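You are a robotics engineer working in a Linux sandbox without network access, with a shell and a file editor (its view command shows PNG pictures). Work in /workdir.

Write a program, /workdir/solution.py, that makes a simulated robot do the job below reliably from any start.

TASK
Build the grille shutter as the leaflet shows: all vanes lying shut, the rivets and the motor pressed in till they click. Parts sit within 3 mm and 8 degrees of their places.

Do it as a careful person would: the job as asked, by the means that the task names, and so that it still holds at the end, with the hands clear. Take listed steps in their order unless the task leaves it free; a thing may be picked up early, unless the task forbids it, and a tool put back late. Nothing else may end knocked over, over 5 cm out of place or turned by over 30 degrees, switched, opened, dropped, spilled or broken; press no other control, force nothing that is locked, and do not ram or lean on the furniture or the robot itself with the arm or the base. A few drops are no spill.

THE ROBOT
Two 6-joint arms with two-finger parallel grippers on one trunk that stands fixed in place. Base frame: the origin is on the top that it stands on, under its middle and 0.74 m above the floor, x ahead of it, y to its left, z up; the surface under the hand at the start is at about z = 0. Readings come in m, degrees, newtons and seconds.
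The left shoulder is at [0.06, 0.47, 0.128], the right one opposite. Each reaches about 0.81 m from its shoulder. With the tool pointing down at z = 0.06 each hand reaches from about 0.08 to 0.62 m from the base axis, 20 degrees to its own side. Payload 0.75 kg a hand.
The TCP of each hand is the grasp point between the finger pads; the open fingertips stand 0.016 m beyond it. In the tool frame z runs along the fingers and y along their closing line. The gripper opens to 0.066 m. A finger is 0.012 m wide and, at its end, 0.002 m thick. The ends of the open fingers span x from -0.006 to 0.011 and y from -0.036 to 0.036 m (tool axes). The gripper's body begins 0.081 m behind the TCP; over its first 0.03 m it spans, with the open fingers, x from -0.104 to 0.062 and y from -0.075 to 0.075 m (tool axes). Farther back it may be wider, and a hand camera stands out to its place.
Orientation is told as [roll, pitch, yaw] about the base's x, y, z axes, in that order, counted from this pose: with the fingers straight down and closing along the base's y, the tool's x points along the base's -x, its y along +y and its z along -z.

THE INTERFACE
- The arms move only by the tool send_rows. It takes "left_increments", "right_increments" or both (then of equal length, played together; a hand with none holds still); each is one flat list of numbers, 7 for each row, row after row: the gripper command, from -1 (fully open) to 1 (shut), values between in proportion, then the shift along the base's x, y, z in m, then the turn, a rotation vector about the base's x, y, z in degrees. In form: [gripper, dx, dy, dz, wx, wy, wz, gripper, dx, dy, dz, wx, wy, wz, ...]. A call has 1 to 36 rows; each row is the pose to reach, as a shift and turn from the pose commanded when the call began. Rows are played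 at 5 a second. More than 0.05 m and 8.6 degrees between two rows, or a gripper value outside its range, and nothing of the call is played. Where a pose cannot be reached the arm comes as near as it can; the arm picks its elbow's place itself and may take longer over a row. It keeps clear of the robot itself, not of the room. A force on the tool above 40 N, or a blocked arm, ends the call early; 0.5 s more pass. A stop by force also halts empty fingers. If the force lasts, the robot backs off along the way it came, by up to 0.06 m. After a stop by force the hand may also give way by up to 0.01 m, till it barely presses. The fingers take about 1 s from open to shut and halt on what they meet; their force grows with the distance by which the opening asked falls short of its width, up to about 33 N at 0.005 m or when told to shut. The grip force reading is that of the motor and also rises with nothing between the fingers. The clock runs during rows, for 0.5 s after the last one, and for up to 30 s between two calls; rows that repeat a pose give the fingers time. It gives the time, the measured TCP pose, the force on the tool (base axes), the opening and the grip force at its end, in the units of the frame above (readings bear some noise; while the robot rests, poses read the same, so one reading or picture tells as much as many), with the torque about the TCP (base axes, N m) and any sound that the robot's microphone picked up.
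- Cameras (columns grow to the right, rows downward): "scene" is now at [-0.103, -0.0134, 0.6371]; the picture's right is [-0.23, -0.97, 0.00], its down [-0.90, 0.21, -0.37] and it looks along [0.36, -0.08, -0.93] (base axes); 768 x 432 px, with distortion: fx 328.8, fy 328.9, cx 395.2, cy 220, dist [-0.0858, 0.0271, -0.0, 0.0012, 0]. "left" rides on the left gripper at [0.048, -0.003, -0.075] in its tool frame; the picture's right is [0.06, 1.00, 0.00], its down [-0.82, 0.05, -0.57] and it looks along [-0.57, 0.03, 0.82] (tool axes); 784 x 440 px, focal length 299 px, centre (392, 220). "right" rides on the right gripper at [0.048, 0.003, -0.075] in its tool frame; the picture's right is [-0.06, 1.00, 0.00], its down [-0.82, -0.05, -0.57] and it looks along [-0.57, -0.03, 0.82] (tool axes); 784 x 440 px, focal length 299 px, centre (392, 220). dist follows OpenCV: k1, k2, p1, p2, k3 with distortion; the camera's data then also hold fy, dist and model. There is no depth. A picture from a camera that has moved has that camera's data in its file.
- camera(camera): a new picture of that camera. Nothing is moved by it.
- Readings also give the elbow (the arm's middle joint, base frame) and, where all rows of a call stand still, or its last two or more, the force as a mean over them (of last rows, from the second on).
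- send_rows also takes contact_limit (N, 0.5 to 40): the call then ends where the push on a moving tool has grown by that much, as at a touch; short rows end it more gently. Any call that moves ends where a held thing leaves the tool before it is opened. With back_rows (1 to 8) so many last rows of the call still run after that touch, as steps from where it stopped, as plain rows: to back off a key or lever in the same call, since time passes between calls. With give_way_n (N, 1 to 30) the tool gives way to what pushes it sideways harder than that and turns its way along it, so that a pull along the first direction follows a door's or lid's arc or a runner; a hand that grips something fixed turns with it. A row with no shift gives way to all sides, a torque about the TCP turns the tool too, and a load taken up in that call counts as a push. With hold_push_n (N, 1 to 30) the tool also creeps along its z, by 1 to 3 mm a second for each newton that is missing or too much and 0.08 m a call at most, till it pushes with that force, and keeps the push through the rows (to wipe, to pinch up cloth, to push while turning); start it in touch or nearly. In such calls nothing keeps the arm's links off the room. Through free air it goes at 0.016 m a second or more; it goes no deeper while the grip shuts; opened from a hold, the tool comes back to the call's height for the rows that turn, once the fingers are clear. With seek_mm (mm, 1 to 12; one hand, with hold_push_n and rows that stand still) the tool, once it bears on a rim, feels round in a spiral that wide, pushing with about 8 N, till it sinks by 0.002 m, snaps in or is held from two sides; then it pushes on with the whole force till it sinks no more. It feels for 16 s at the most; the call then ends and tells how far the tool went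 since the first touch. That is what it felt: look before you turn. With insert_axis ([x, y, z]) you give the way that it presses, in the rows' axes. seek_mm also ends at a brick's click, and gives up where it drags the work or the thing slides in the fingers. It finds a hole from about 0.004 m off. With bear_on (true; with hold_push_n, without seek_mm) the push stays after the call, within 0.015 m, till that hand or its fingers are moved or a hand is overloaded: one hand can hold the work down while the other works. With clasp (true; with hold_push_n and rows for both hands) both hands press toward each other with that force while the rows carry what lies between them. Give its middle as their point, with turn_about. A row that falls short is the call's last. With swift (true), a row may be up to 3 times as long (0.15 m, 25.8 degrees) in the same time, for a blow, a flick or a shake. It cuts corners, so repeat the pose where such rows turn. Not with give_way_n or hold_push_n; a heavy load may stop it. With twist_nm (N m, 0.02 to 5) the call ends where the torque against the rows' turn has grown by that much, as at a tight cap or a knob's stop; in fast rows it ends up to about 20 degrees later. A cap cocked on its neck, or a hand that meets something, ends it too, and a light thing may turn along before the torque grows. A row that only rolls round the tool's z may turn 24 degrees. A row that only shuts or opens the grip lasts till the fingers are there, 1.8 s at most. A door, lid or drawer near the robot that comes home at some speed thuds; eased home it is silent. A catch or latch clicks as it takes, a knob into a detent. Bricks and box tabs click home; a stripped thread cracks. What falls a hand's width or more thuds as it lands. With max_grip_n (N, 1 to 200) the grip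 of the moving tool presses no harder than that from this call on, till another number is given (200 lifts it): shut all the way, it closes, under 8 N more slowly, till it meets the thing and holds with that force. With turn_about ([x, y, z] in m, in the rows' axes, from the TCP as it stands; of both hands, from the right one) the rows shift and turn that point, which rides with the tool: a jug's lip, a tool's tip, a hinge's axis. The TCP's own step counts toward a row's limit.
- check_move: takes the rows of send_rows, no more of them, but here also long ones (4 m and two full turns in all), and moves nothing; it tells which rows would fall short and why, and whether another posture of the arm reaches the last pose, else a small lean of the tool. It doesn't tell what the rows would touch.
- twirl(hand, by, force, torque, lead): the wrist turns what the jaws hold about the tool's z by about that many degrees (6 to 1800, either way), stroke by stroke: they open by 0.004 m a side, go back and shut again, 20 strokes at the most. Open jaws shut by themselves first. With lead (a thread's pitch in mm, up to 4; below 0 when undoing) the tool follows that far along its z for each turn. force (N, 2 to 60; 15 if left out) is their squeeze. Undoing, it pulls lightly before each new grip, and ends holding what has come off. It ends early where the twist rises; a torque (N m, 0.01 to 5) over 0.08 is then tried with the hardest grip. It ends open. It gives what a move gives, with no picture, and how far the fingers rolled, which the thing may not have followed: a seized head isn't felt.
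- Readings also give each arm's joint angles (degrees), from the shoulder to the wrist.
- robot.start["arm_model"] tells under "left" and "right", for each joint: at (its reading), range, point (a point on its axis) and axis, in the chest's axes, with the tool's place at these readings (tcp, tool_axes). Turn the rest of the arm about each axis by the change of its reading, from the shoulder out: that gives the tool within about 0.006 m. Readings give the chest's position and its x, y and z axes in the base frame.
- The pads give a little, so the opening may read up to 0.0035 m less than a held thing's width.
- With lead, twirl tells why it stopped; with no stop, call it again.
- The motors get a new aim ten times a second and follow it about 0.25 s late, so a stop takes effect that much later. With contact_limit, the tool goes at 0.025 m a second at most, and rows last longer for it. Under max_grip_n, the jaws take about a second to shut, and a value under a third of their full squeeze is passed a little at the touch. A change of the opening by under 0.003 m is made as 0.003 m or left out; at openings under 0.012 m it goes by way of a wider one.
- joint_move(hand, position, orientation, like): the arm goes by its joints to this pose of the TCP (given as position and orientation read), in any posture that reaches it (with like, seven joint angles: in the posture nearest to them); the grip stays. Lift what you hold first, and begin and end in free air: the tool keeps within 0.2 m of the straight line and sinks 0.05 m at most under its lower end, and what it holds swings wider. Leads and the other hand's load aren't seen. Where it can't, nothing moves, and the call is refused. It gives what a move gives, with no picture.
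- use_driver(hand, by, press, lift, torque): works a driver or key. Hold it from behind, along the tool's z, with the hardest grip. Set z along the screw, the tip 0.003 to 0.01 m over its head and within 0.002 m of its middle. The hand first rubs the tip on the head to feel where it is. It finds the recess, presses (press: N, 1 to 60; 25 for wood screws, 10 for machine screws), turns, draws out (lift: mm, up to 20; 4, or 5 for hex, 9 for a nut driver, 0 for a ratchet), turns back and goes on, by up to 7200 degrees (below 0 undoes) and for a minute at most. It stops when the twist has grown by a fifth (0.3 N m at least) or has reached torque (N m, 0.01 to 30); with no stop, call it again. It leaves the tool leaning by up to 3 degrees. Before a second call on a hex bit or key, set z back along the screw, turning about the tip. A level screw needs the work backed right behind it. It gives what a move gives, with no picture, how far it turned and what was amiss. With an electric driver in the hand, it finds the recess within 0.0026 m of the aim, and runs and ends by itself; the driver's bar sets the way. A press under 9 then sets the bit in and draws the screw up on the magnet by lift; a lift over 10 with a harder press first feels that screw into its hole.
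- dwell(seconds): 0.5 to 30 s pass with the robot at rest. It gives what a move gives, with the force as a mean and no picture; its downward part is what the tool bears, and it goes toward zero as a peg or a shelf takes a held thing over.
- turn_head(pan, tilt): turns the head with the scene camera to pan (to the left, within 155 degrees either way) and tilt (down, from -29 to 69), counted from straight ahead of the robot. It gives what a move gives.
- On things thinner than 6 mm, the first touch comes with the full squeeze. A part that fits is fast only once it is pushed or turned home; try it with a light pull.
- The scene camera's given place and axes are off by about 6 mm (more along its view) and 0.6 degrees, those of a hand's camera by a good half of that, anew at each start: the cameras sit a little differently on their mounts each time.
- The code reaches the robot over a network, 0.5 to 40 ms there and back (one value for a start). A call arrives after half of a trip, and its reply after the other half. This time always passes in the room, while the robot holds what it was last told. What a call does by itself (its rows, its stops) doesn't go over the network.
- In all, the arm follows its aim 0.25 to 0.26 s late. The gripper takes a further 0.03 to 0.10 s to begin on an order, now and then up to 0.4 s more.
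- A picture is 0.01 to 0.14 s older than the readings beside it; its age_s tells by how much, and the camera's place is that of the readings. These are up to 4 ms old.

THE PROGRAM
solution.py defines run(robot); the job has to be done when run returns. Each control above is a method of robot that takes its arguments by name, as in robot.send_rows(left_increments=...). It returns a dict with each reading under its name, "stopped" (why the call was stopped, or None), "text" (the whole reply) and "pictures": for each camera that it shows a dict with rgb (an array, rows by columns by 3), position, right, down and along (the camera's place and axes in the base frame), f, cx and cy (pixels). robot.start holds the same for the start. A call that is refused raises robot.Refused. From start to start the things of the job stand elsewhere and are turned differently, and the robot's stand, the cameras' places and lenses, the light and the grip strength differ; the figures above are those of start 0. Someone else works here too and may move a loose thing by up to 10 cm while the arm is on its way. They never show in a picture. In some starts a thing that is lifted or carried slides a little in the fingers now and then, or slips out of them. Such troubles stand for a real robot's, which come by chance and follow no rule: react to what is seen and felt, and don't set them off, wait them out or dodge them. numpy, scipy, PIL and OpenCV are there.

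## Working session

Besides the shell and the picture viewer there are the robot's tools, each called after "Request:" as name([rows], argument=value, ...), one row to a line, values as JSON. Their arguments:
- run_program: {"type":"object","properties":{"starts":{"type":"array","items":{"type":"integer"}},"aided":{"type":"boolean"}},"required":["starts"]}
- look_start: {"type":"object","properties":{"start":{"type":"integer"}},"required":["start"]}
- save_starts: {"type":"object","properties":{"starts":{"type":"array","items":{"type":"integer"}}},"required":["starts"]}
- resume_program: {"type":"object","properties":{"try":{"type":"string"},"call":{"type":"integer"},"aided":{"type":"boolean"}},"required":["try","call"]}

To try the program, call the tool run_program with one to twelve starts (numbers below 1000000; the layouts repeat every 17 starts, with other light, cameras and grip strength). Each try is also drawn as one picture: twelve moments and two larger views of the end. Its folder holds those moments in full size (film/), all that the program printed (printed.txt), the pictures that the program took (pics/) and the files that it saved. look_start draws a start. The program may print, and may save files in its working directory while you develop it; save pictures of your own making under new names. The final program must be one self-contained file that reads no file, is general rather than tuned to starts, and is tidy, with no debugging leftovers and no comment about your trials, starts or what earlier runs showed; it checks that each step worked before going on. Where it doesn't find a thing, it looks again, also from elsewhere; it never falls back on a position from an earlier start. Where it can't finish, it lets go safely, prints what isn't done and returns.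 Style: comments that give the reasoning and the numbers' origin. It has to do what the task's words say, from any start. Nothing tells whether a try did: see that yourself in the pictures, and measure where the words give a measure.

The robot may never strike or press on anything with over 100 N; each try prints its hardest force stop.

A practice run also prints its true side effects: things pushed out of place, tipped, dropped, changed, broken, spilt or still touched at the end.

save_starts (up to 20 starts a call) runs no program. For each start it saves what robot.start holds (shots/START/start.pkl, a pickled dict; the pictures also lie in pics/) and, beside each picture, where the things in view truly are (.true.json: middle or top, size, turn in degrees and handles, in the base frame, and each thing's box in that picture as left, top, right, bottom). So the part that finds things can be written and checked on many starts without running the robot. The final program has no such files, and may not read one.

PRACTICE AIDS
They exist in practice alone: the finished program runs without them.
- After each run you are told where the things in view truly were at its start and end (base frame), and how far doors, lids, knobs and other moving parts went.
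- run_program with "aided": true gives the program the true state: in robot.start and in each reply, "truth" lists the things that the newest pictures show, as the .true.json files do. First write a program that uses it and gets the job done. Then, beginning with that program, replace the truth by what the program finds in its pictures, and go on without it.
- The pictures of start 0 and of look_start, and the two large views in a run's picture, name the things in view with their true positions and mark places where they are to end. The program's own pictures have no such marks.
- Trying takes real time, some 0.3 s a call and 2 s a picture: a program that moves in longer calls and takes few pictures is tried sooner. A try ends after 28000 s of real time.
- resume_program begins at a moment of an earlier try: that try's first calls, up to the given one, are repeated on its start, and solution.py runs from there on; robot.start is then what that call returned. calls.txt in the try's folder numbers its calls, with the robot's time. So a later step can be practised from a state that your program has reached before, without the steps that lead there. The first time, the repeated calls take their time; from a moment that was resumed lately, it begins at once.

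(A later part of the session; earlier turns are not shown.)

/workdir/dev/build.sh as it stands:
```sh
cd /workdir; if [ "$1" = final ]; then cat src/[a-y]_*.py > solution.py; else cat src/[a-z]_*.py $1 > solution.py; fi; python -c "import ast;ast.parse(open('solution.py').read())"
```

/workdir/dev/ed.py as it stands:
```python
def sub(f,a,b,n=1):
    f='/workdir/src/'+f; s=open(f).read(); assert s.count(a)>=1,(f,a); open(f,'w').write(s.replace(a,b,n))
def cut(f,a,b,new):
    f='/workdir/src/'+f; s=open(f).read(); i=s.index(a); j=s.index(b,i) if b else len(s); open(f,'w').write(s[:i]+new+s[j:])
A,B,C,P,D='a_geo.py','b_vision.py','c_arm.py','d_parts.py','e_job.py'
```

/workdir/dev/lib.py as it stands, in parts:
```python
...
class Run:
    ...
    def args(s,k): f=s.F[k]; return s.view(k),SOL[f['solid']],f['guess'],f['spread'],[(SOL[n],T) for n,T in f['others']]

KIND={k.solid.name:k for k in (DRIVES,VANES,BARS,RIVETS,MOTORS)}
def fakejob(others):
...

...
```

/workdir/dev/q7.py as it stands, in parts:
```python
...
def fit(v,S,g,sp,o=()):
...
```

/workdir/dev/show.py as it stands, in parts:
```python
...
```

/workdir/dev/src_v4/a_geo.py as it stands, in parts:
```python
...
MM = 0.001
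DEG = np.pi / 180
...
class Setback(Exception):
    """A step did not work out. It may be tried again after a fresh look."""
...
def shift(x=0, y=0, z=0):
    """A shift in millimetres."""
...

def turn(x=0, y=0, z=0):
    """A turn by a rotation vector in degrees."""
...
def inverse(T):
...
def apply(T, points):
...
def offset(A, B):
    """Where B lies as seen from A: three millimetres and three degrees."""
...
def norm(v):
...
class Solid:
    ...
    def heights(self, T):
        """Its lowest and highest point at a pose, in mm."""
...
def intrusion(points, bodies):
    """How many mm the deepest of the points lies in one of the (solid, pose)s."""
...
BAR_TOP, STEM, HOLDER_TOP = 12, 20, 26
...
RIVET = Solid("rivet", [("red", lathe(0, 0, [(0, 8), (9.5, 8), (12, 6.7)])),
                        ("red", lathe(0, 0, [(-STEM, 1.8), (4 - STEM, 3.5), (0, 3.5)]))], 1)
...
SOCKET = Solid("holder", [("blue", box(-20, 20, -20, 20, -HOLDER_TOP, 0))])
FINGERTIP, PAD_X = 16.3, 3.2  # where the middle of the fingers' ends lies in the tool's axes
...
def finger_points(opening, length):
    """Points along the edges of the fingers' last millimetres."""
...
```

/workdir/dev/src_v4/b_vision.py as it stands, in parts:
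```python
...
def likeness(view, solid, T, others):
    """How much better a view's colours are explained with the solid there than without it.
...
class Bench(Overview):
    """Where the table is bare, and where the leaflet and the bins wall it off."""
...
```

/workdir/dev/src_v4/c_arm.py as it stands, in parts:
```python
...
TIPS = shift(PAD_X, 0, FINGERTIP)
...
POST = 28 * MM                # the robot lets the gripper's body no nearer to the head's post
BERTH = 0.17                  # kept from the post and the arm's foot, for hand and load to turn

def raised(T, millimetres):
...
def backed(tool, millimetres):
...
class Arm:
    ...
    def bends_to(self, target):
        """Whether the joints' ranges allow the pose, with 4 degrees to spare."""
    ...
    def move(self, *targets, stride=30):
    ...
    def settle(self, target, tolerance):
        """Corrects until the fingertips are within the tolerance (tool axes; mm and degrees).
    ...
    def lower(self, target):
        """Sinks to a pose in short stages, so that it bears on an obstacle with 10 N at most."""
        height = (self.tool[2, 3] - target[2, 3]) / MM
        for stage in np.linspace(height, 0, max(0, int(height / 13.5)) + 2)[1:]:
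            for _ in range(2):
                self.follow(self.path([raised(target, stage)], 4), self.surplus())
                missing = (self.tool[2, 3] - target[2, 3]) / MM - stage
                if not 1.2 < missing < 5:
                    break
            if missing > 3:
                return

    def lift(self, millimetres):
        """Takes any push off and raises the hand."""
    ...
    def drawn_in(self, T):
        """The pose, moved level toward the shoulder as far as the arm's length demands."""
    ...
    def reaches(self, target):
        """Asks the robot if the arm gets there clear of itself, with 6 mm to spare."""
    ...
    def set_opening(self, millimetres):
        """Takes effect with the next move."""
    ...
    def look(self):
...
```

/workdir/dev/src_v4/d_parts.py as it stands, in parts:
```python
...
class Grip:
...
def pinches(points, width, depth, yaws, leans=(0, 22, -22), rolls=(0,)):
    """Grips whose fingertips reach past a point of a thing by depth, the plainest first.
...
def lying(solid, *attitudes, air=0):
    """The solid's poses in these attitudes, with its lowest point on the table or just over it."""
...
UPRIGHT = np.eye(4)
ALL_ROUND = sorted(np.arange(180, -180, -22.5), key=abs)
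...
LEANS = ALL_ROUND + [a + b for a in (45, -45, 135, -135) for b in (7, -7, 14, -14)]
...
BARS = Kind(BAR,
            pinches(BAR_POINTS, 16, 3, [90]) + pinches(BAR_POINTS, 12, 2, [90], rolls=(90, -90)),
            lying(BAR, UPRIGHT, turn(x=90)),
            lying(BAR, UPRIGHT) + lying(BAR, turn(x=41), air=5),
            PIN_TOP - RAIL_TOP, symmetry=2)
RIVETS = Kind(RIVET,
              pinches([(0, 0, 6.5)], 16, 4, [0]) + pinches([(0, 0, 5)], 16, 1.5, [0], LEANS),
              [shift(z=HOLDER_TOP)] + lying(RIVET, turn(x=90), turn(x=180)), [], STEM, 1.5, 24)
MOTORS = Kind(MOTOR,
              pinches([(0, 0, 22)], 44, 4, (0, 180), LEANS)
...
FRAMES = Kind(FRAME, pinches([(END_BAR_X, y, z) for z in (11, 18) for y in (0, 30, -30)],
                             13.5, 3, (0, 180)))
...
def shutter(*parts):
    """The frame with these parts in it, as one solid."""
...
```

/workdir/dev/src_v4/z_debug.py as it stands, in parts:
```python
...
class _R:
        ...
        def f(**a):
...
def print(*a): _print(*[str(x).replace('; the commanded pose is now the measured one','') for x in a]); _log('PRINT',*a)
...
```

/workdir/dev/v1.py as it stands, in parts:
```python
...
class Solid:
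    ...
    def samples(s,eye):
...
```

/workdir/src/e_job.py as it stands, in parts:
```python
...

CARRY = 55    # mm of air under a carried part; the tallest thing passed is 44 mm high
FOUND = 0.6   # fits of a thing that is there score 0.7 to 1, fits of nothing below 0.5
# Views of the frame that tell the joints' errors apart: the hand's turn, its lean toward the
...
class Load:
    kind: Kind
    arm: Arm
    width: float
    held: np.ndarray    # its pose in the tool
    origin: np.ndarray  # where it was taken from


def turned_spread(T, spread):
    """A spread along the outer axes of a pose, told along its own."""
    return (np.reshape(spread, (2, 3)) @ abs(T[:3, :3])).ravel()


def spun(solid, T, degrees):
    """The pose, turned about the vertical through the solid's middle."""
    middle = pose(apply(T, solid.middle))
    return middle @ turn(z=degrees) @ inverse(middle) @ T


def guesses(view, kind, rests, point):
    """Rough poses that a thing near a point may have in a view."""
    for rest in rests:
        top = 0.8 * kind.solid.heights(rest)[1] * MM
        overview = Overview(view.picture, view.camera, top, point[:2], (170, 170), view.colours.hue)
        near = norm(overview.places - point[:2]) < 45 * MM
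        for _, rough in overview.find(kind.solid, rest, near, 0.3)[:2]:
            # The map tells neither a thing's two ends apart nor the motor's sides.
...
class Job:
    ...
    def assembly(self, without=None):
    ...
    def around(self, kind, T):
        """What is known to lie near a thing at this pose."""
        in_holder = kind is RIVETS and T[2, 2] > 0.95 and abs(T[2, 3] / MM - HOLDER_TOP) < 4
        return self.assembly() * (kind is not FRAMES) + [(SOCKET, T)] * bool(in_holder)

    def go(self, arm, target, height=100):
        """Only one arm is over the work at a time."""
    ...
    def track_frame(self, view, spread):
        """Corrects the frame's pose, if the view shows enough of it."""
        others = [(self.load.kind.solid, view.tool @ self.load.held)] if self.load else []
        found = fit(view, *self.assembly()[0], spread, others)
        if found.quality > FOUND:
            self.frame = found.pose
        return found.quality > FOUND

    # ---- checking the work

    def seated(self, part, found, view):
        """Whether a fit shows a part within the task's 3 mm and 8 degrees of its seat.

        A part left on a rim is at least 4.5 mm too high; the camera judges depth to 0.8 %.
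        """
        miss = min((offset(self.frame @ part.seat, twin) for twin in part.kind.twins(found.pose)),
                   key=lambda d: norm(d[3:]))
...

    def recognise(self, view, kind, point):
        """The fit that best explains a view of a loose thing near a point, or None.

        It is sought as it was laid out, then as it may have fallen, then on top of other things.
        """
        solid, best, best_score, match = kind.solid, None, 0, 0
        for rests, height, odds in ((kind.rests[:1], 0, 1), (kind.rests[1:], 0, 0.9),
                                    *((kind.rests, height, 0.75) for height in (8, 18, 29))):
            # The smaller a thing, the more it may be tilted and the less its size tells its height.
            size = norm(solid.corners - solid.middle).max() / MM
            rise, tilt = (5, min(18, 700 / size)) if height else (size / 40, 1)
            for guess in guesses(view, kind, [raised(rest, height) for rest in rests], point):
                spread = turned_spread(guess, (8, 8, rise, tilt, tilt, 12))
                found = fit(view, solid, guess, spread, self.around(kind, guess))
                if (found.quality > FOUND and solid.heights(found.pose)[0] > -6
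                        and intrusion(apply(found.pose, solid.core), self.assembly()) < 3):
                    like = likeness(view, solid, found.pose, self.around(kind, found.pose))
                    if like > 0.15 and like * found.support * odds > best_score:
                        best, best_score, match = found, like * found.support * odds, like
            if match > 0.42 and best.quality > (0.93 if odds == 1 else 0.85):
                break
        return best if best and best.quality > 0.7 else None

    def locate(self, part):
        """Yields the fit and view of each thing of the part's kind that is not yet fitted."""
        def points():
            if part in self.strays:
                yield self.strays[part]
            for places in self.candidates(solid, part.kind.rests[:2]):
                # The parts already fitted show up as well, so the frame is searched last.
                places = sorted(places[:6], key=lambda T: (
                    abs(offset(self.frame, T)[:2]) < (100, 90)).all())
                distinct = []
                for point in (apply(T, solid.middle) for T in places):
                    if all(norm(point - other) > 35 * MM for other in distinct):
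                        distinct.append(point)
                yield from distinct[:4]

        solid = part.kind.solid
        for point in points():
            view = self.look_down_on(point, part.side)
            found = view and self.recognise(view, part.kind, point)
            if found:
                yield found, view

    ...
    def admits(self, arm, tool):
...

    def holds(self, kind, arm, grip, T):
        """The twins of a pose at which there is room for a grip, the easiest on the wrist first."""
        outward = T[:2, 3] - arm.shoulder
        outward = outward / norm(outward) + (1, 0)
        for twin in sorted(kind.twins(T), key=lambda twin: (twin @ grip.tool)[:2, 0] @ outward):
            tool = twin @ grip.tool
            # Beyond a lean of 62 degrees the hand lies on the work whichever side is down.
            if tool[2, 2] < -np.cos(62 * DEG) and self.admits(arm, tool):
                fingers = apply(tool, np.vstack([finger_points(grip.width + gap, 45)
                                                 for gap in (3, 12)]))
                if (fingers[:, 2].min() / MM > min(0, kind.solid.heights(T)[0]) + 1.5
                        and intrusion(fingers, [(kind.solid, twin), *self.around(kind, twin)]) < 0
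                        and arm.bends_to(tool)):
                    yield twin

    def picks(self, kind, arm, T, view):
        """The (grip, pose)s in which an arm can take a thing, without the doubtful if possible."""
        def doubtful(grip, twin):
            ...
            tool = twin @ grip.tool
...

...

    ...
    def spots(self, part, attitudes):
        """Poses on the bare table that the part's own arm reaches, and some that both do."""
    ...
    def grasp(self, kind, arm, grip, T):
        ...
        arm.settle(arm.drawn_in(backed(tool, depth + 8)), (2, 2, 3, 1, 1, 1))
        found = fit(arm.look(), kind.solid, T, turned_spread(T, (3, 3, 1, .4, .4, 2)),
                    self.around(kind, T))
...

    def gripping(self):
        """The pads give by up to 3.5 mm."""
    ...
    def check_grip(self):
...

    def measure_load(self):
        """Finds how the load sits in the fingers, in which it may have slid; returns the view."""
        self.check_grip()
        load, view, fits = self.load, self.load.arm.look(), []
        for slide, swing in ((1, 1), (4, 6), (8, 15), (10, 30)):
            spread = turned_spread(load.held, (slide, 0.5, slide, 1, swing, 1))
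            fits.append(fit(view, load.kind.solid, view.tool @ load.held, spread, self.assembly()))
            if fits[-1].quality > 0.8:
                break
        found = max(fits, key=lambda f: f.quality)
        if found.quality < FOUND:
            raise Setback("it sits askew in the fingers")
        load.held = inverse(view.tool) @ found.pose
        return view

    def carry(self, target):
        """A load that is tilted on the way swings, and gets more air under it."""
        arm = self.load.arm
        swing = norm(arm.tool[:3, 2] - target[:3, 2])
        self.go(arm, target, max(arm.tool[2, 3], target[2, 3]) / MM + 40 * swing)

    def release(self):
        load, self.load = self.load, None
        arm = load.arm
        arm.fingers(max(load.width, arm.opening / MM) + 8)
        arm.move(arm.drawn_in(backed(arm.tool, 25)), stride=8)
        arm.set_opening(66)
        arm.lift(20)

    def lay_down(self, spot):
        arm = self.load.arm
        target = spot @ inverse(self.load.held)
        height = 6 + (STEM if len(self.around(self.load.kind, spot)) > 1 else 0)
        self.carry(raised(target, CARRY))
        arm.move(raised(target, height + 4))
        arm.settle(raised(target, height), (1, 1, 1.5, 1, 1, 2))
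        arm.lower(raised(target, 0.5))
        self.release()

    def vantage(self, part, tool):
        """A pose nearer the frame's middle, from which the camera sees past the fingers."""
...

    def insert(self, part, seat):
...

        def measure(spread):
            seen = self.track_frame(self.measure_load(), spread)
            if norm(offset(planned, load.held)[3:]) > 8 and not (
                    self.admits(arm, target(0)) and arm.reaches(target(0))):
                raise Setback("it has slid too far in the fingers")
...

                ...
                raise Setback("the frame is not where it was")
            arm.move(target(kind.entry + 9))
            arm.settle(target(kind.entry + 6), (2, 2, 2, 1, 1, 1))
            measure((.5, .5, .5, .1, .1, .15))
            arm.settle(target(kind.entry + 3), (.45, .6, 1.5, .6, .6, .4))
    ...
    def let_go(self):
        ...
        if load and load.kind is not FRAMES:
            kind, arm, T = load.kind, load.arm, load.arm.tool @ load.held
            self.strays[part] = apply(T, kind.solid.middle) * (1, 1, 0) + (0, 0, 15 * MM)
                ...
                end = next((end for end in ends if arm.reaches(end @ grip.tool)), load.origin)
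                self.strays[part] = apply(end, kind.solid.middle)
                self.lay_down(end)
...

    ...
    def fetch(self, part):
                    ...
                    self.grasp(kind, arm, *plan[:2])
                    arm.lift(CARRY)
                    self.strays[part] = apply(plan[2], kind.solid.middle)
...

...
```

View /workdir/dev/a.png

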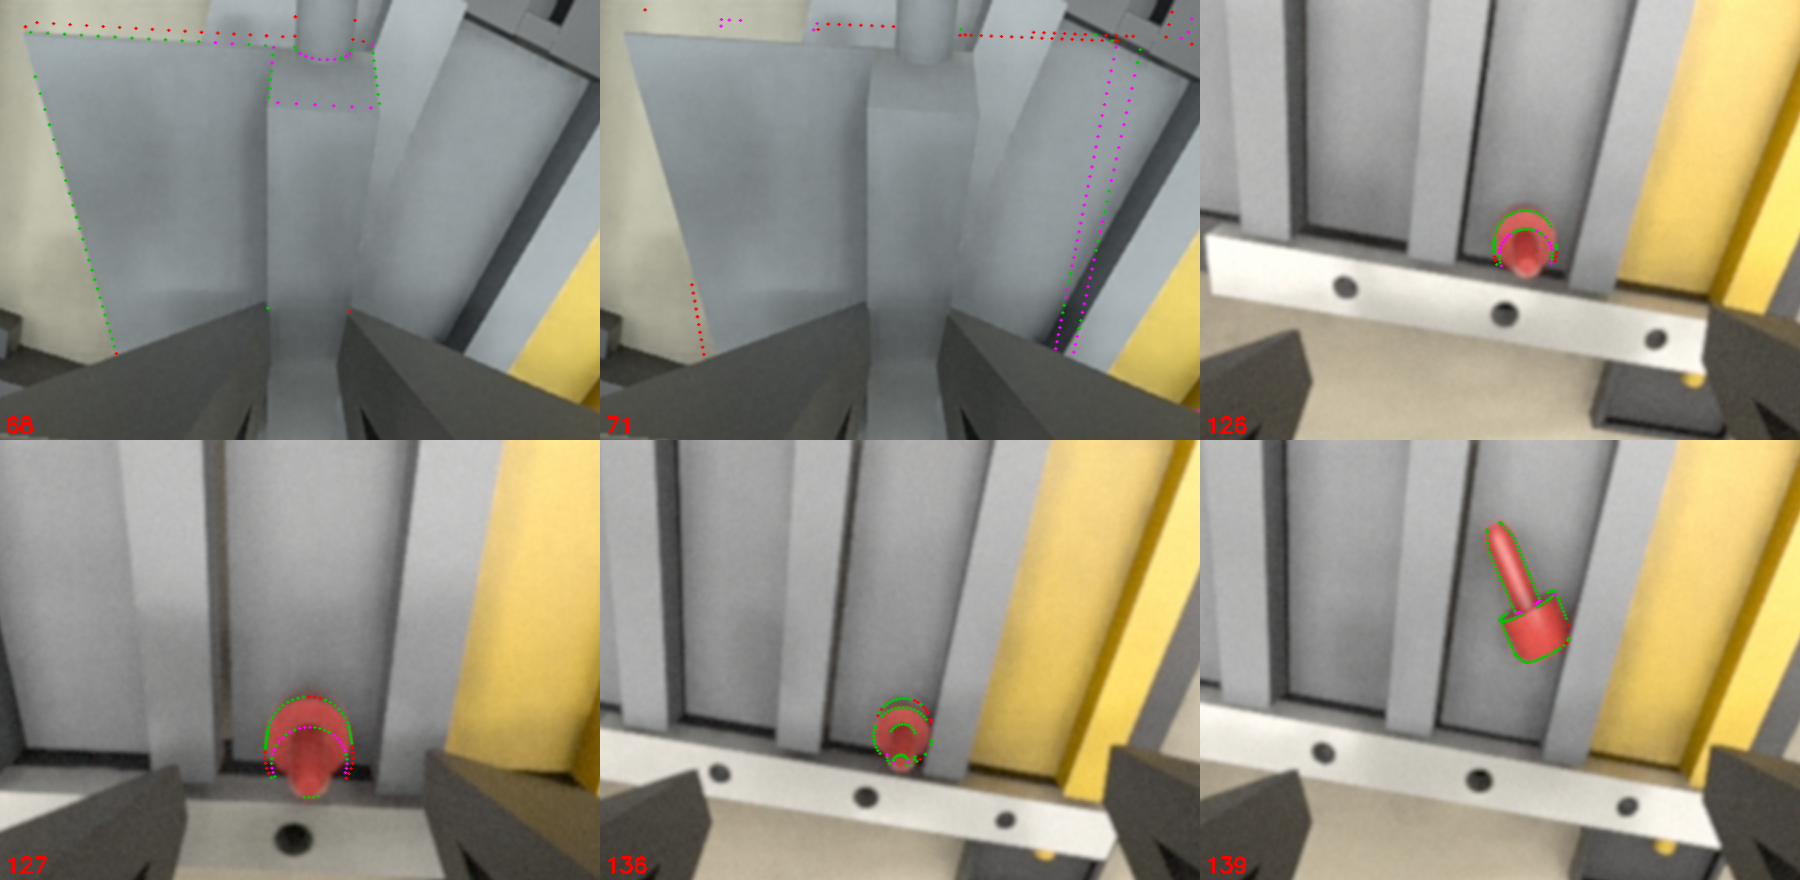

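```bash
cd /workdir; for d in runs/019_start* runs/02[0-4]_start*; do grep -E "GRASP|^c[0-9].*left the tool" $d/log.txt | awk -v d=$(basename $d) '/GRASP/{g=$2" "$3" "$4" "$5; n++} /left the tool/{s=$0; sub(/ F \[.*/,"",s); print d,"grasp#"n,g,s}' | sed -E 's/ +/ /g' | cut -c1-150; done
```

```text
019_start4 grasp#2 drive vane left 0 c123 t141 l follow<move<lift 7 [301.8 268.1 74.7] [-0.1 0.2 4.6]
020_start13 grasp#6 keeper bar right 0 c335 t356 r follow<move<lift 7 [ -10.6 -307.4 75.1] [ 0.4 -0.2 73.9]
020_start5 grasp#3 vane left 0 [ c188 t216 l follow<move<lift 7 [ 35.7 185. 63.2] [-0.3 0.2 -2.6]
020_start5 grasp#5 vane left 0 [326. c260 t298 l follow<move<travel 16 [251.4 105.7 79.8] [0. 0.1 6.9]
020_start5 grasp#12 keeper bar right 0 c603 t644 r follow<move<lift 7 [305.2 19.8 81.4] [ -0.1 -7.4 116.2]
020_start6 grasp#11 motor right 0 [ c509 t543 r follow<move<travel 12 [252.4 -21.2 89.3] [ 0.7 0.2 -28.6]
020_start9 grasp#2 drive vane left 0 c114 t143 l follow<move<lift 7 [225.3 157.4 73.5] [-0.5 0.7 11.7]
023_start6 grasp#5 vane left 36 [199. c226 t284 l follow<move<lift 7 [260.7 89.6 47.2] [ 20.2 0.9 -14.4]
023_start6 grasp#10 vane left 36 [323. c369 t442 l follow<move<lift 7 [386.6 279.5 52.1] [ 20.2 1.2 -14. ]
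023_start6 grasp#12 vane left 36 [162. c426 t508 l follow<move<lift 7 [225.1 119.5 72.8] [ 20.4 0.5 -13.4]
024_start11 grasp#8 keeper bar right 0 c367 t438 r follow<move<release 4 [ 116.8 -304.8 43.7] [-0.3 39.3 84.6]
024_start4 grasp#4 vane left 0 [ c189 t237 l follow<move<travel 17 [120.7 115. 79.9] [ 0.3 0.5 -10.3]
024_start6 grasp#3 vane left 0 [ c156 t196 l follow<move<lift 7 [ 12.2 149.4 63. ] [ -0.1 0.5 -17.9]
```

```bash
cd /workdir; cat dev/q7.py; python dev/q7.py 024_start4 135 0 | head -40
```

```text
exec(open('/workdir/dev/lib.py').read())
# q7.py RUN k : all hypotheses of recognise
r=Run(sys.argv[1]); k=int(sys.argv[2]); v,S,g,sp,o=r.args(k); j=fakejob(o); kind=KIND[S.name]
_f=fit; H=[]
def fit(v,S,g,sp,o=()):
    f=_f(v,S,g,sp,o); H.append((g,f,likeness(v,S,f.pose,o))); return f
best=j.recognise(v,kind,g[:3,3])
for i,(g,f,l) in enumerate(H):
    if f.quality>.5: print(i,(g[:3,3]*1e3).round(),round(heading(g)),g[2,:3].round(1),'->',(f.pose[:3,3]*1e3).round(1),round(heading(f.pose)),f.pose[2,:3].round(2),'q%.2f l%.2f'%(f.quality,l),'*'*(f is best))
sheet([draw(v,[(S,H[int(i)][1].pose)],1,None,o) for i in sys.argv[3].split(',')],2)
0 [205. -49.  26.] -172 [0. 0. 1.] -> [204.7 -49.4  26. ] -172 [-0.    0.01  1.  ] q0.79 l1.13 
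1 [205. -49.  26.] 7 [0. 0. 1.] -> [204.7 -49.4  26. ] 8 [ 0.   -0.01  1.  ] q0.79 l1.13 
6 [205. -49.  12.] -172 [ 0.  0. -1.] -> [215.9 -50.8  12. ] -173 [ 0. -0. -1.] q0.61 l0.24 
7 [205. -49.  12.] 7 [ 0.  0. -1.] -> [215.9 -50.7  12. ] 7 [-0.  0. -1.] q0.68 l0.25 
8 [201. -49.  34.] -172 [0. 0. 1.] -> [203.3 -49.6  30.8] -173 [0.15 0.03 0.99] q0.66 l1.11 
9 [201. -49.  34.] 7 [0. 0. 1.] -> [202.5 -49.6  33.5] 7 [-0.14 -0.04  0.99] q0.69 l1.09 
10 [213. -51.  16.] -98 [0. 1. 0.] -> [210.1 -50.8  21.1] -112 [0.02 0.96 0.29] q0.59 l1.03 
13 [216. -33.  16.] 165 [0. 1. 0.] -> [204.3 -49.6  29.6] 124 [-0.33  0.61 -0.71] q0.78 l1.07 
14 [203. -49.  20.] -172 [ 0.  0. -1.] -> [204.5 -49.4  29.1] -172 [ 0.03  0.03 -1.  ] q0.65 l1.09 
15 [203. -49.  20.] 7 [ 0.  0. -1.] -> [206.6 -49.7  24.8] 7 [-0.17  0.08 -0.98] q0.52 l1.04 
16 [199. -49.  44.] -172 [0. 0. 1.] -> [197.8 -48.1  42.6] -174 [-0.29 -0.06  0.96] q0.59 l1.12 
17 [199. -49.  44.] 7 [0. 0. 1.] -> [201.  -49.3  37.3] 7 [-0.12 -0.04  0.99] q0.67 l1.08 
22 [201. -49.  30.] -172 [ 0.  0. -1.] -> [202.7 -49.3  33.9] -172 [ 0.05  0.04 -1.  ] q0.67 l1.11 
23 [201. -49.  30.] 7 [ 0.  0. -1.] -> [202.7 -49.3  34. ] 8 [-0.06 -0.03 -1.  ] q0.68 l1.10 
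25 [195. -49.  55.] 7 [0. 0. 1.] -> [193.9 -47.8  50.9] 7 [0.22 0.06 0.97] q0.64 l1.01 
26 [205. -50.  37.] -82 [0. 1. 0.] -> [204.4 -49.   40.2] -86 [0.03 0.65 0.76] q0.58 l1.05 
27 [213. -49.  37.] 98 [0. 1. 0.] -> [200.9 -49.2  39.5] 89 [-0.06  0.73 -0.68] q0.51 l1.08 
30 [197. -49.  41.] -172 [ 0.  0. -1.] -> [201.  -49.1  38.5] -173 [-0.01  0.07 -1.  ] q0.61 l1.15 
31 [197. -49.  41.] 7 [ 0.  0. -1.] -> [201.3 -49.2  37.8] 7 [ 0.01 -0.05 -1.  ] q0.66 l1.14 
```

```bash
cd /workdir; python - <<'E'
exec(open('dev/ed.py').read())
sub(D,"""CARRY = 55    # mm of air under a carried part; the tallest thing passed is 44 mm high
FOUND = 0.6   #""","FOUND = 0.6  #")
sub(D,"""    origin: np.ndarray  # where it was taken from

""","""    origin: np.ndarray  # where it was taken from

    @property
    def pose(self):
        return self.arm.tool @ self.held

    @property
    def grip(self):
        return Grip(inverse(self.held), self.width)

    @property
    def cruise(self):
        \"\"\"The tool's height (mm) at which it clears the work even if it swings by 35 degrees.\"\"\"
        lever = norm(apply(inverse(TIPS) @ self.held, self.kind.solid.corners)).max()
        return (Bench.TALLEST + lever * np.sin(35 * DEG)) / MM + FINGERTIP


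def in_holder(kind, T):
    return bool(kind is RIVETS and T[2, 2] > 0.95 and abs(T[2, 3] / MM - HOLDER_TOP) < 4)

""")
cut(D,"        in_holder = kind is RIVETS","    def go(","""        return self.assembly() * (kind is not FRAMES) + [(SOCKET, T)] * in_holder(kind, T)

""")
cut(D,"        others = [(self.load.kind.solid, view.tool","    # ---- checking the work","""        others = [(self.load.kind.solid, self.load.pose)] if self.load else []
        found = fit(view, *self.assembly()[0], spread, others)
        # The notches all look alike, so a frame that has moved far has to be seen whole.
        seen = found.quality > FOUND and norm(offset(self.frame, found.pose)) < 6
        if seen:
            self.frame = found.pose
        return seen

""")
cut(D,"    def recognise(","    def locate(","""    def credit(self, view, kind, found):
        \"\"\"How well a fit explains a view's colours, and 0 if no thing can lie like that.\"\"\"
        solid, T = kind.solid, found.pose
        others, air = self.around(kind, T), solid.heights(T)[0]
        if (found.quality < FOUND or air < -6
                or intrusion(apply(T, solid.core), self.assembly()) > 3
                or in_holder(kind, T) and likeness(view, SOCKET, T, [(solid, T)]) < 0.15):
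            return 0
        # It may also be borne by a loose thing, of which nothing is known here.
        borne = air < 4 or intrusion(apply(raised(T, -4), solid.samples[:, 0]), others) > 0
        return likeness(view, solid, T, others) * (1 if borne else 0.5)

    def recognise(self, view, kind, point):
        \"\"\"The fit that best explains a view of a loose thing near a point, or None.

        It is sought as it was laid out, then as it may have fallen, then on top of other things.
        \"\"\"
        solid, best, best_score, match = kind.solid, None, 0, 0
        size = norm(solid.corners - solid.middle).max() / MM
        for rests, height, odds in ((kind.rests[:1], 0, 1), (kind.rests[1:], 0, 0.9),
                                    *((kind.rests, height, 0.75) for height in (7, 14, 20, 29))):
            # The smaller a thing, the more it may tilt and the less its size tells its height.
            rise, tilt = (min(5, size / 8), min(18, 700 / size)) if height else (size / 40, 1)
            for guess in guesses(view, kind, [raised(rest, height) for rest in rests], point):
                spread = turned_spread(guess, (8, 8, rise, tilt, tilt, 12))
                found = fit(view, solid, guess, spread, self.around(kind, guess))
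                credit = self.credit(view, kind, found)
                if credit > 0.15 and credit * found.support * odds > best_score:
                    best, best_score, match = found, credit * found.support * odds, credit
            if match > 0.42 and best.quality > (0.93 if odds == 1 else 0.85):
                break
        return best if best and (best.quality > 0.7 or match > 0.8) else None

""")
cut(D,"    def holds(","    def picks(","""    def allows(self, kind, arm, grip, T):
        \"\"\"Whether there is room for a grip on a thing at a pose.\"\"\"
        tool = T @ grip.tool
        # Beyond a lean of 62 degrees the hand lies on the work whichever side is down.
        if tool[2, 2] > -np.cos(62 * DEG) or not self.admits(arm, tool):
            return False
        fingers = apply(tool, np.vstack([finger_points(grip.width + gap, 45) for gap in (3, 12)]))
        return (fingers[:, 2].min() / MM > min(0, kind.solid.heights(T)[0]) + 1.5
                and intrusion(fingers, [(kind.solid, T), *self.around(kind, T)]) < 0
                and arm.bends_to(tool))

    def holds(self, kind, arm, grip, T):
        \"\"\"The twins of a pose that allow a grip, the easiest on the wrist first.\"\"\"
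        outward = T[:2, 3] - arm.shoulder
        outward = outward / norm(outward) + (1, 0)
        twins = sorted(kind.twins(T), key=lambda twin: (twin @ grip.tool)[:2, 0] @ outward)
        return (twin for twin in twins if self.allows(kind, arm, grip, twin))

""")
sub(D,"""        found = fit(arm.look(), kind.solid, T, turned_spread(T, (3, 3, 1, .4, .4, 2)),""","""        solid = shutter(*self.fitted) if kind is FRAMES else kind.solid
        found = fit(arm.look(), solid, T, turned_spread(T, (3, 3, 1, .4, .4, 2)),""")
cut(D,"    def measure_load(","    def vantage(","""    def measure_load(self):
        \"\"\"Finds how the load has slid in the fingers; returns the view, if that shows it.\"\"\"
        self.check_grip()
        load, view, fits = self.load, self.load.arm.look(), []
        for slide, swing in ((1, 1), (4, 6), (8, 15), (10, 30)):
            spread = turned_spread(load.held, (slide, 0.5, slide, 1, swing, 1))
            fits.append(fit(view, load.kind.solid, load.pose, spread, self.assembly()))
            if fits[-1].quality > 0.8:
                break
        found = max(fits, key=lambda f: f.quality)
        if found.quality < FOUND:
            return None
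        load.held = inverse(view.tool) @ found.pose
        return view

    def hoist(self):
        \"\"\"Lifts the load, after drawing it out from under the rim of the arm's foot.\"\"\"
        load, arm = self.load, self.load.arm
        points = apply(load.pose, load.kind.solid.samples[:, 0])[:, :2] - arm.shoulder
        away = points.mean(0) / norm(points.mean(0))
        way = next(d for d in np.arange(0, 0.3, 0.004) if norm(points + d * away).min() > FOOT)
        if way:
            out = pose((*way * away, 0))
            arm.move(raised(arm.tool, 4), out @ raised(arm.tool, 4), stride=6)
            load.origin = out @ load.origin
        arm.lift(max(0, load.cruise - arm.tool[2, 3] / MM))

    def carry(self, target):
        \"\"\"Brings the load high over a target. If it is tilted on the way, it gets more air.\"\"\"
        arm = self.load.arm
        height = max(self.load.cruise, target[2, 3] / MM)
        tilt = norm(arm.tool[:3, 2] - target[:3, 2])
        self.go(arm, raised(target, height - target[2, 3] / MM), height + 40 * tilt)

    def release(self):
        load, self.load = self.load, None
        arm = load.arm
        arm.fingers(max(load.width, arm.opening / MM) + 8)
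        arm.move(arm.drawn_in(backed(arm.tool, 25)), stride=8)
        arm.set_opening(66)
        arm.lift(20)

    def lay_down(self, spot):
        load, arm = self.load, self.load.arm
        self.carry(spot @ load.grip.tool)
        planned = load.grip
        self.measure_load()
        target = spot @ (load.grip if self.admits(arm, spot @ load.grip.tool) else planned).tool
        height = 6 + STEM * in_holder(load.kind, spot)
        arm.move(raised(target, height + 40))
        if arm.lower(raised(target, height + 2)):
            arm.settle(raised(target, height), (1, 1, 1.5, 1, 1, 2))
            arm.lower(raised(target, 0.5))
        self.release()

""")
cut(D,"        def measure(spread):","            arm.move(target(kind.entry + 9))","""        def measure():
            view = self.measure_load()
            if view is None or norm(offset(planned, load.held)[3:]) > 8 and not (
                    self.allows(kind, arm, load.grip, self.frame @ seat)
                    and arm.reaches(target(0))):
                raise Setback("it has slid too far in the fingers")
            return view

        if kind is BARS:
            # The pins take a bar that is 2.2 mm too far out, but 0.7 mm inward it meets the ribs.
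            seat = shift(y=0.8 * np.sign(seat[1, 3])) @ seat
        planned = load.held
        for nudge in ((0, 0), (0, 0), (0.8, 0), (-0.8, 0), (0, 0.8), (0, -0.8)):
            self.carry(self.vantage(part, target(kind.entry + 38)))
            view = measure()
            if arm.tool[2, 3] > target(kind.entry + 48)[2, 3]:
                self.go(arm, self.vantage(part, target(kind.entry + 38)), 0)
                view = measure()
            if not self.track_frame(view, (5, 5, 1.5, .3, .3, 2)):
                raise Setback("the frame is not where it was")
""")
sub(D,"            measure((.5, .5, .5, .1, .1, .15))","            self.track_frame(measure(), (.5, .5, .5, .1, .1, .15))")
sub(D,"""            self.measure_load()
            # Every rim is at least 6 mm high.
            if (abs(offset(self.frame @ seat, arm.tool @ load.held)) < (4, 4, 3.5, 4, 4, 4)).all():""","""            measure()
            # Every rim is at least 6 mm high.
            if (abs(offset(self.frame @ seat, load.pose)) < (4, 4, 3.5, 4, 4, 4)).all():""")
cut(D,"            kind, arm, T = load.kind, load.arm, load.arm.tool @ load.held","                self.strays[part] = apply(end, kind.solid.middle)","""            kind, arm, grip = load.kind, load.arm, load.grip
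            self.strays[part] = apply(load.pose, kind.solid.middle) * (1, 1, 0) + (0, 0, 15 * MM)
            if self.gripping() and norm(offset(load.origin, load.pose)[:3]) > 3:
                self.hoist()
                goals = ([load.origin] * in_holder(kind, load.origin)
                         + self.spots(part, kind.landings + kind.rests[1:]))
                # If it has swung, the fingers' corners may stand out below it.
                ends = (end for goal in goals for air in (0, 4)
                        for end in self.holds(kind, arm, grip, raised(goal, air)))
                end = next((end for end in ends if arm.reaches(end @ grip.tool)), load.origin)
""")
sub(D,"arm.lift(CARRY)","self.hoist()",2)
sub(C,"BERTH = 0.17 ","FOOT = 0.125                  # the arm's foot overhangs the table to 0.11 m from its axis\nBERTH = 0.17 ")
E
grep -n "CARRY" src/*; python dev/q7.py 024_start4 135 0 | grep '\*';python dev/q7.py 024_start4 126 0 | grep '\*'; python dev/q7.py 024_start4 136 0 | grep '\*';python dev/q7.py 024_start4 139 0 | grep '\*'; python dev/q7.py 024_start4 121 0 | grep '\*'
```

```text
22 [201. -49.  26.] -172 [ 0.  0. -1.] -> [205.3 -49.1  27.1] -172 [ 0.1   0.07 -0.99] q0.69 l1.07 *
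14 [204. -54.  19.] -172 [ 0.  0. -1.] -> [206.8 -52.5  21.4] -173 [-0.  0. -1.] q0.95 l1.12 *
19 [218. -51.  22.] 82 [0. 1. 0.] -> [203.4 -49.4  31.2] 87 [ 0.04  0.69 -0.72] q0.75 l1.16 *
10 [171. -42.  15.] 112 [0. 1. 0.] -> [170.  -41.6  16.1] 112 [-0.    1.    0.02] q0.90 l1.98 *
1 [ 230. -238.   26.] 7 [0. 0. 1.] -> [ 229.7 -237.6   26. ] 8 [ 0.01 -0.01  1.  ] q1.00 l1.19 *
```

```bash
cd /workdir; python - <<'E'
exec(open('dev/ed.py').read())
sub(D,"for height in (7, 14, 20, 29))):","for height in (13, 20, 29))):")
sub(D,"rise, tilt = (min(5, size / 8), min(18, 700 / size)) if height else (size / 40, 1)","rise, tilt = (size ** 2 / 900, min(18, 700 / size)) if height else (size / 40, 1)")
sub(C,'''"""Sinks to a pose in short stages, so that it bears on an obstacle with 10 N at most."""''','''"""Sinks in short stages, to meet an obstacle with 10 N at most; True if it got there."""''')
sub(C,"""            if missing > 3:
                return
""","""            if missing > 3:
                return False
        return True
""")
sub(P,"""              pinches([(0, 0, 6.5)], 16, 4, [0]) + pinches([(0, 0, 5)], 16, 1.5, [0], LEANS),
""","""              pinches([(0, 0, 6.5)], 16, 4, [0]) + pinches([(0, 0, 5)], 16, 1.5, [0], LEANS)
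              + pinches([(0, 0, -10)], 7, 3, [0], ALL_ROUND),
""")
E
for k in 135 126 136 139; do python dev/q7.py 024_start4 $k 0 | grep '\*'; done; cat > dev/q10.py <<'E'
exec(open('/workdir/dev/lib.py').read())
# re-run recognise on all logged REC views and compare
for name in sys.argv[1:]:
  for d in sorted(glob.glob(f'/workdir/runs/{name}*')):
    r=Run(d.split('/')[-1]); n=0
    for k,f in enumerate(r.F):
        if f['spread'] is None:
            v,S,g,sp,o=r.args(k); j=fakejob(o); kind=KIND[S.name]; b=j.recognise(v,kind,g[:3,3]); n+=1
            P0=f['pose']; same=(b is None and not f['q']) or (b is not None and f['q'] and norm(apply(b.pose,S.middle)-apply(P0,S.middle))<.003 and b.pose[:3,2]@P0[:3,2]>.99)
            if not same: print(d[14:],k,S.name,'was q%.2f'%f['q'],(P0[:3,3]*1e3).round(),P0[2,:3].round(1),'now',b and ('q%.2f'%b.quality,(b.pose[:3,3]*1e3).round(),b.pose[2,:3].round(1)),flush=True)
    print(d[14:],n,'views')
E
(timeout 560 python dev/q10.py 023 > /tmp/a.txt &  timeout 560 python dev/q10.py 024 > /tmp/b.txt; wait); cat /tmp/a.txt /tmp/b.txt | sed 's/array//g'
```

```text
14 [201. -49.  25.] -172 [ 0.  0. -1.] -> [207.1 -49.4  24.1] -173 [ 0.15 -0.   -0.99] q0.61 l1.07 *
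14 [202. -54.  25.] -172 [ 0.  0. -1.] -> [205.7 -52.5  25.1] -173 [-0.01  0.   -1.  ] q0.85 l1.13 *
31 [198. -50.  41.] 7 [ 0.  0. -1.] -> [200.6 -48.9  41.2] 7 [ 0.08 -0.01 -1.  ] q0.81 l1.19 *
10 [169. -42.  21.] 112 [0. 1. 0.] -> [169.  -41.6  21. ] 112 [0.   1.   0.02] q0.98 l2.09 *
023_start0 117 rivet was q1.00 [ 194. -177.   23.] [ 0. -0.  1.] now ('q0.89', ([ 196., -179.,   19.]), ([-0. ,  0.8, -0.6]))
023_start0 14 views
023_start14 67 vane was q0.81 [304. 271.  -1.] [0. 0. 1.] now ('q0.98', ([303., 275.,  18.]), ([-0.4,  0. , -0.9]))
023_start14 119 rivet was q0.00 [242.  -6.  22.] [0. 0. 1.] now ('q0.64', ([229., -12.,  48.]), ([0.1, 0.5, 0.9]))
023_start14 127 rivet was q0.81 [ 308. -123.   25.] [-0. -0.  1.] now ('q1.00', ([ 319., -123.,    8.]), ([-0.,  1., -0.]))
023_start14 25 views
023_start16 95 rivet was q1.00 [ 213. -301.   26.] [-0. -0.  1.] now ('q1.00', ([ 190., -339.,   26.]), ([0., 0., 1.]))
023_start16 11 views
023_start2 103 rivet was q0.88 [225. -41.  27.] [-0. -0.  1.] now ('q1.00', ([221., -40.,  39.]), ([ 0., -0.,  1.]))
023_start2 14 views
023_start4 98 rivet was q0.98 [206. -38.  36.] [-0. -0.  1.] now ('q0.93', ([205., -37.,  39.]), ([-0.,  0.,  1.]))
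023_start4 111 rivet was q0.98 [181. -45.  22.] [-0.   0.9  0.5] now ('q0.94', ([182., -46.,  20.]), ([-0. ,  0.9,  0.5]))
023_start4 113 rivet was q1.00 [ 104. -220.    4.] [-0.  1. -0.] now ('q1.00', ([ 103., -220.,    8.]), ([-0.,  1., -0.]))
023_start4 115 rivet was q1.00 [ 100. -221.    5.] [ 0.  1. -0.] now ('q1.00', ([  99., -221.,    8.]), ([ 0.,  1., -0.]))
023_start4 117 rivet was q1.00 [ 100. -221.    5.] [ 0.  1. -0.] now ('q1.00', ([  98., -221.,    8.]), ([ 0.,  1., -0.]))
023_start4 119 rivet was q1.00 [ 101. -221.    5.] [ 0.  1. -0.] now ('q1.00', ([ 100., -221.,    8.]), ([ 0.,  1., -0.]))
023_start4 121 rivet was q1.00 [ 100. -220.    5.] [-0.  1. -0.] now ('q1.00', ([  99., -220.,    8.]), ([-0.,  1., -0.]))
023_start4 123 rivet was q1.00 [ 100. -220.    5.] [ 0.  1. -0.] now ('q1.00', ([  99., -221.,    8.]), ([ 0.,  1., -0.]))
023_start4 19 views
023_start6 12 views
024_start11 11 views
024_start14 19 views
024_start4 126 rivet was q0.88 [205. -53.  26.] [ 0. -0.  1.] now ('q0.85', ([206., -53.,  25.]), ([-0.,  0., -1.]))
024_start4 129 rivet was q0.93 [205. -50.  26.] [ 0. -0.  1.] now ('q0.63', ([206., -49.,  25.]), ([ 0.1,  0.1, -1. ]))
024_start4 132 rivet was q0.97 [205. -49.  26.] [ 0. -0.  1.] now ('q0.82', ([207., -49.,  25.]), ([-0.1, -0.1, -1. ]))
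024_start4 135 rivet was q0.00 [205. -49.  22.] [0. 0. 1.] now ('q0.61', ([207., -49.,  24.]), ([ 0.1, -0. , -1. ]))
024_start4 21 views
024_start6 8 views
```

```bash
cd /workdir; python dev/show.py 023_start0 117 mid; cp dev/a.png /tmp/1.png;  python dev/show.py 023_start14 119 mid; python -c "
import cv2,numpy as np
a=cv2.imread('/tmp/1.png');b=cv2.imread('dev/a.png');cv2.imwrite('dev/a.png',np.hstack([a[:,:600],b[:,:600]]))"; python - <<'E'
exec(open('/workdir/dev/lib.py').read())
for d in sorted(glob.glob('/workdir/runs/02[134]*')):
    r=Run(d.split('/')[-1]); o=[]
    for k,f in enumerate(r.F):
        if f['spread'] is None and f['solid']=='rivet' and in_holder(RIVETS,f['pose']) and f['q']:
            o.append((k,round(float(likeness(r.view(k),SOCKET,f['pose'],[(RIVET,f['pose'])])),2)))
    print(d[14:],o)
E
```

```text
021_start1 [(86, 0.97), (95, 0.88)]
021_start11 []
021_start13 [(89, 0.86), (98, 0.83)]
021_start5 [(101, 0.96), (110, 0.89)]
023_start0 [(102, 0.91), (105, 0.74), (114, 0.8), (117, -0.8)]
023_start14 [(106, 0.79), (110, 0.85), (127, -0.9)]
023_start16 [(95, 0.81), (98, 0.92), (107, 0.8)]
023_start2 [(100, 1.02), (103, -0.01), (112, 0.87)]
023_start4 [(95, 0.99), (108, 0.86)]
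023_start6 []
024_start11 [(102, 0.96), (111, 0.87)]
024_start14 [(112, 0.82), (116, 0.97)]
024_start4 [(108, 0.82), (111, 0.99), (121, 0.85), (126, -0.01), (129, -0.02), (132, -0.02)]
024_start6 []
```

View /workdir/dev/a.png

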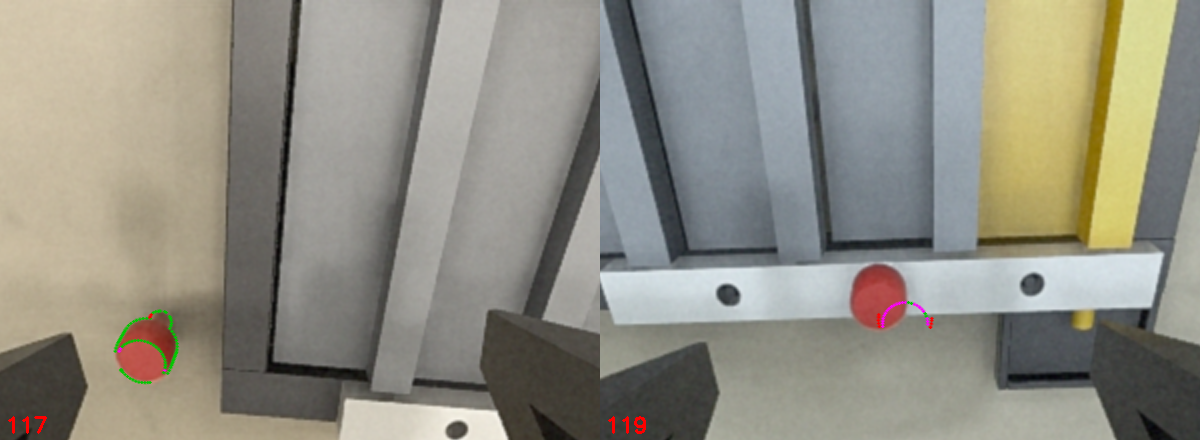

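```bash
cd /workdir; python - <<'E'
exec(open('dev/ed.py').read())
sub(P,"""lying(RIVET, turn(x=90), turn(x=180)), [], STEM, 1.5, 24)""","""lying(RIVET, turn(x=90), turn(x=180), UPRIGHT),
              [], STEM, 1.5, 24)""")
E
sh dev/build.sh
```

```text
(no output)
```

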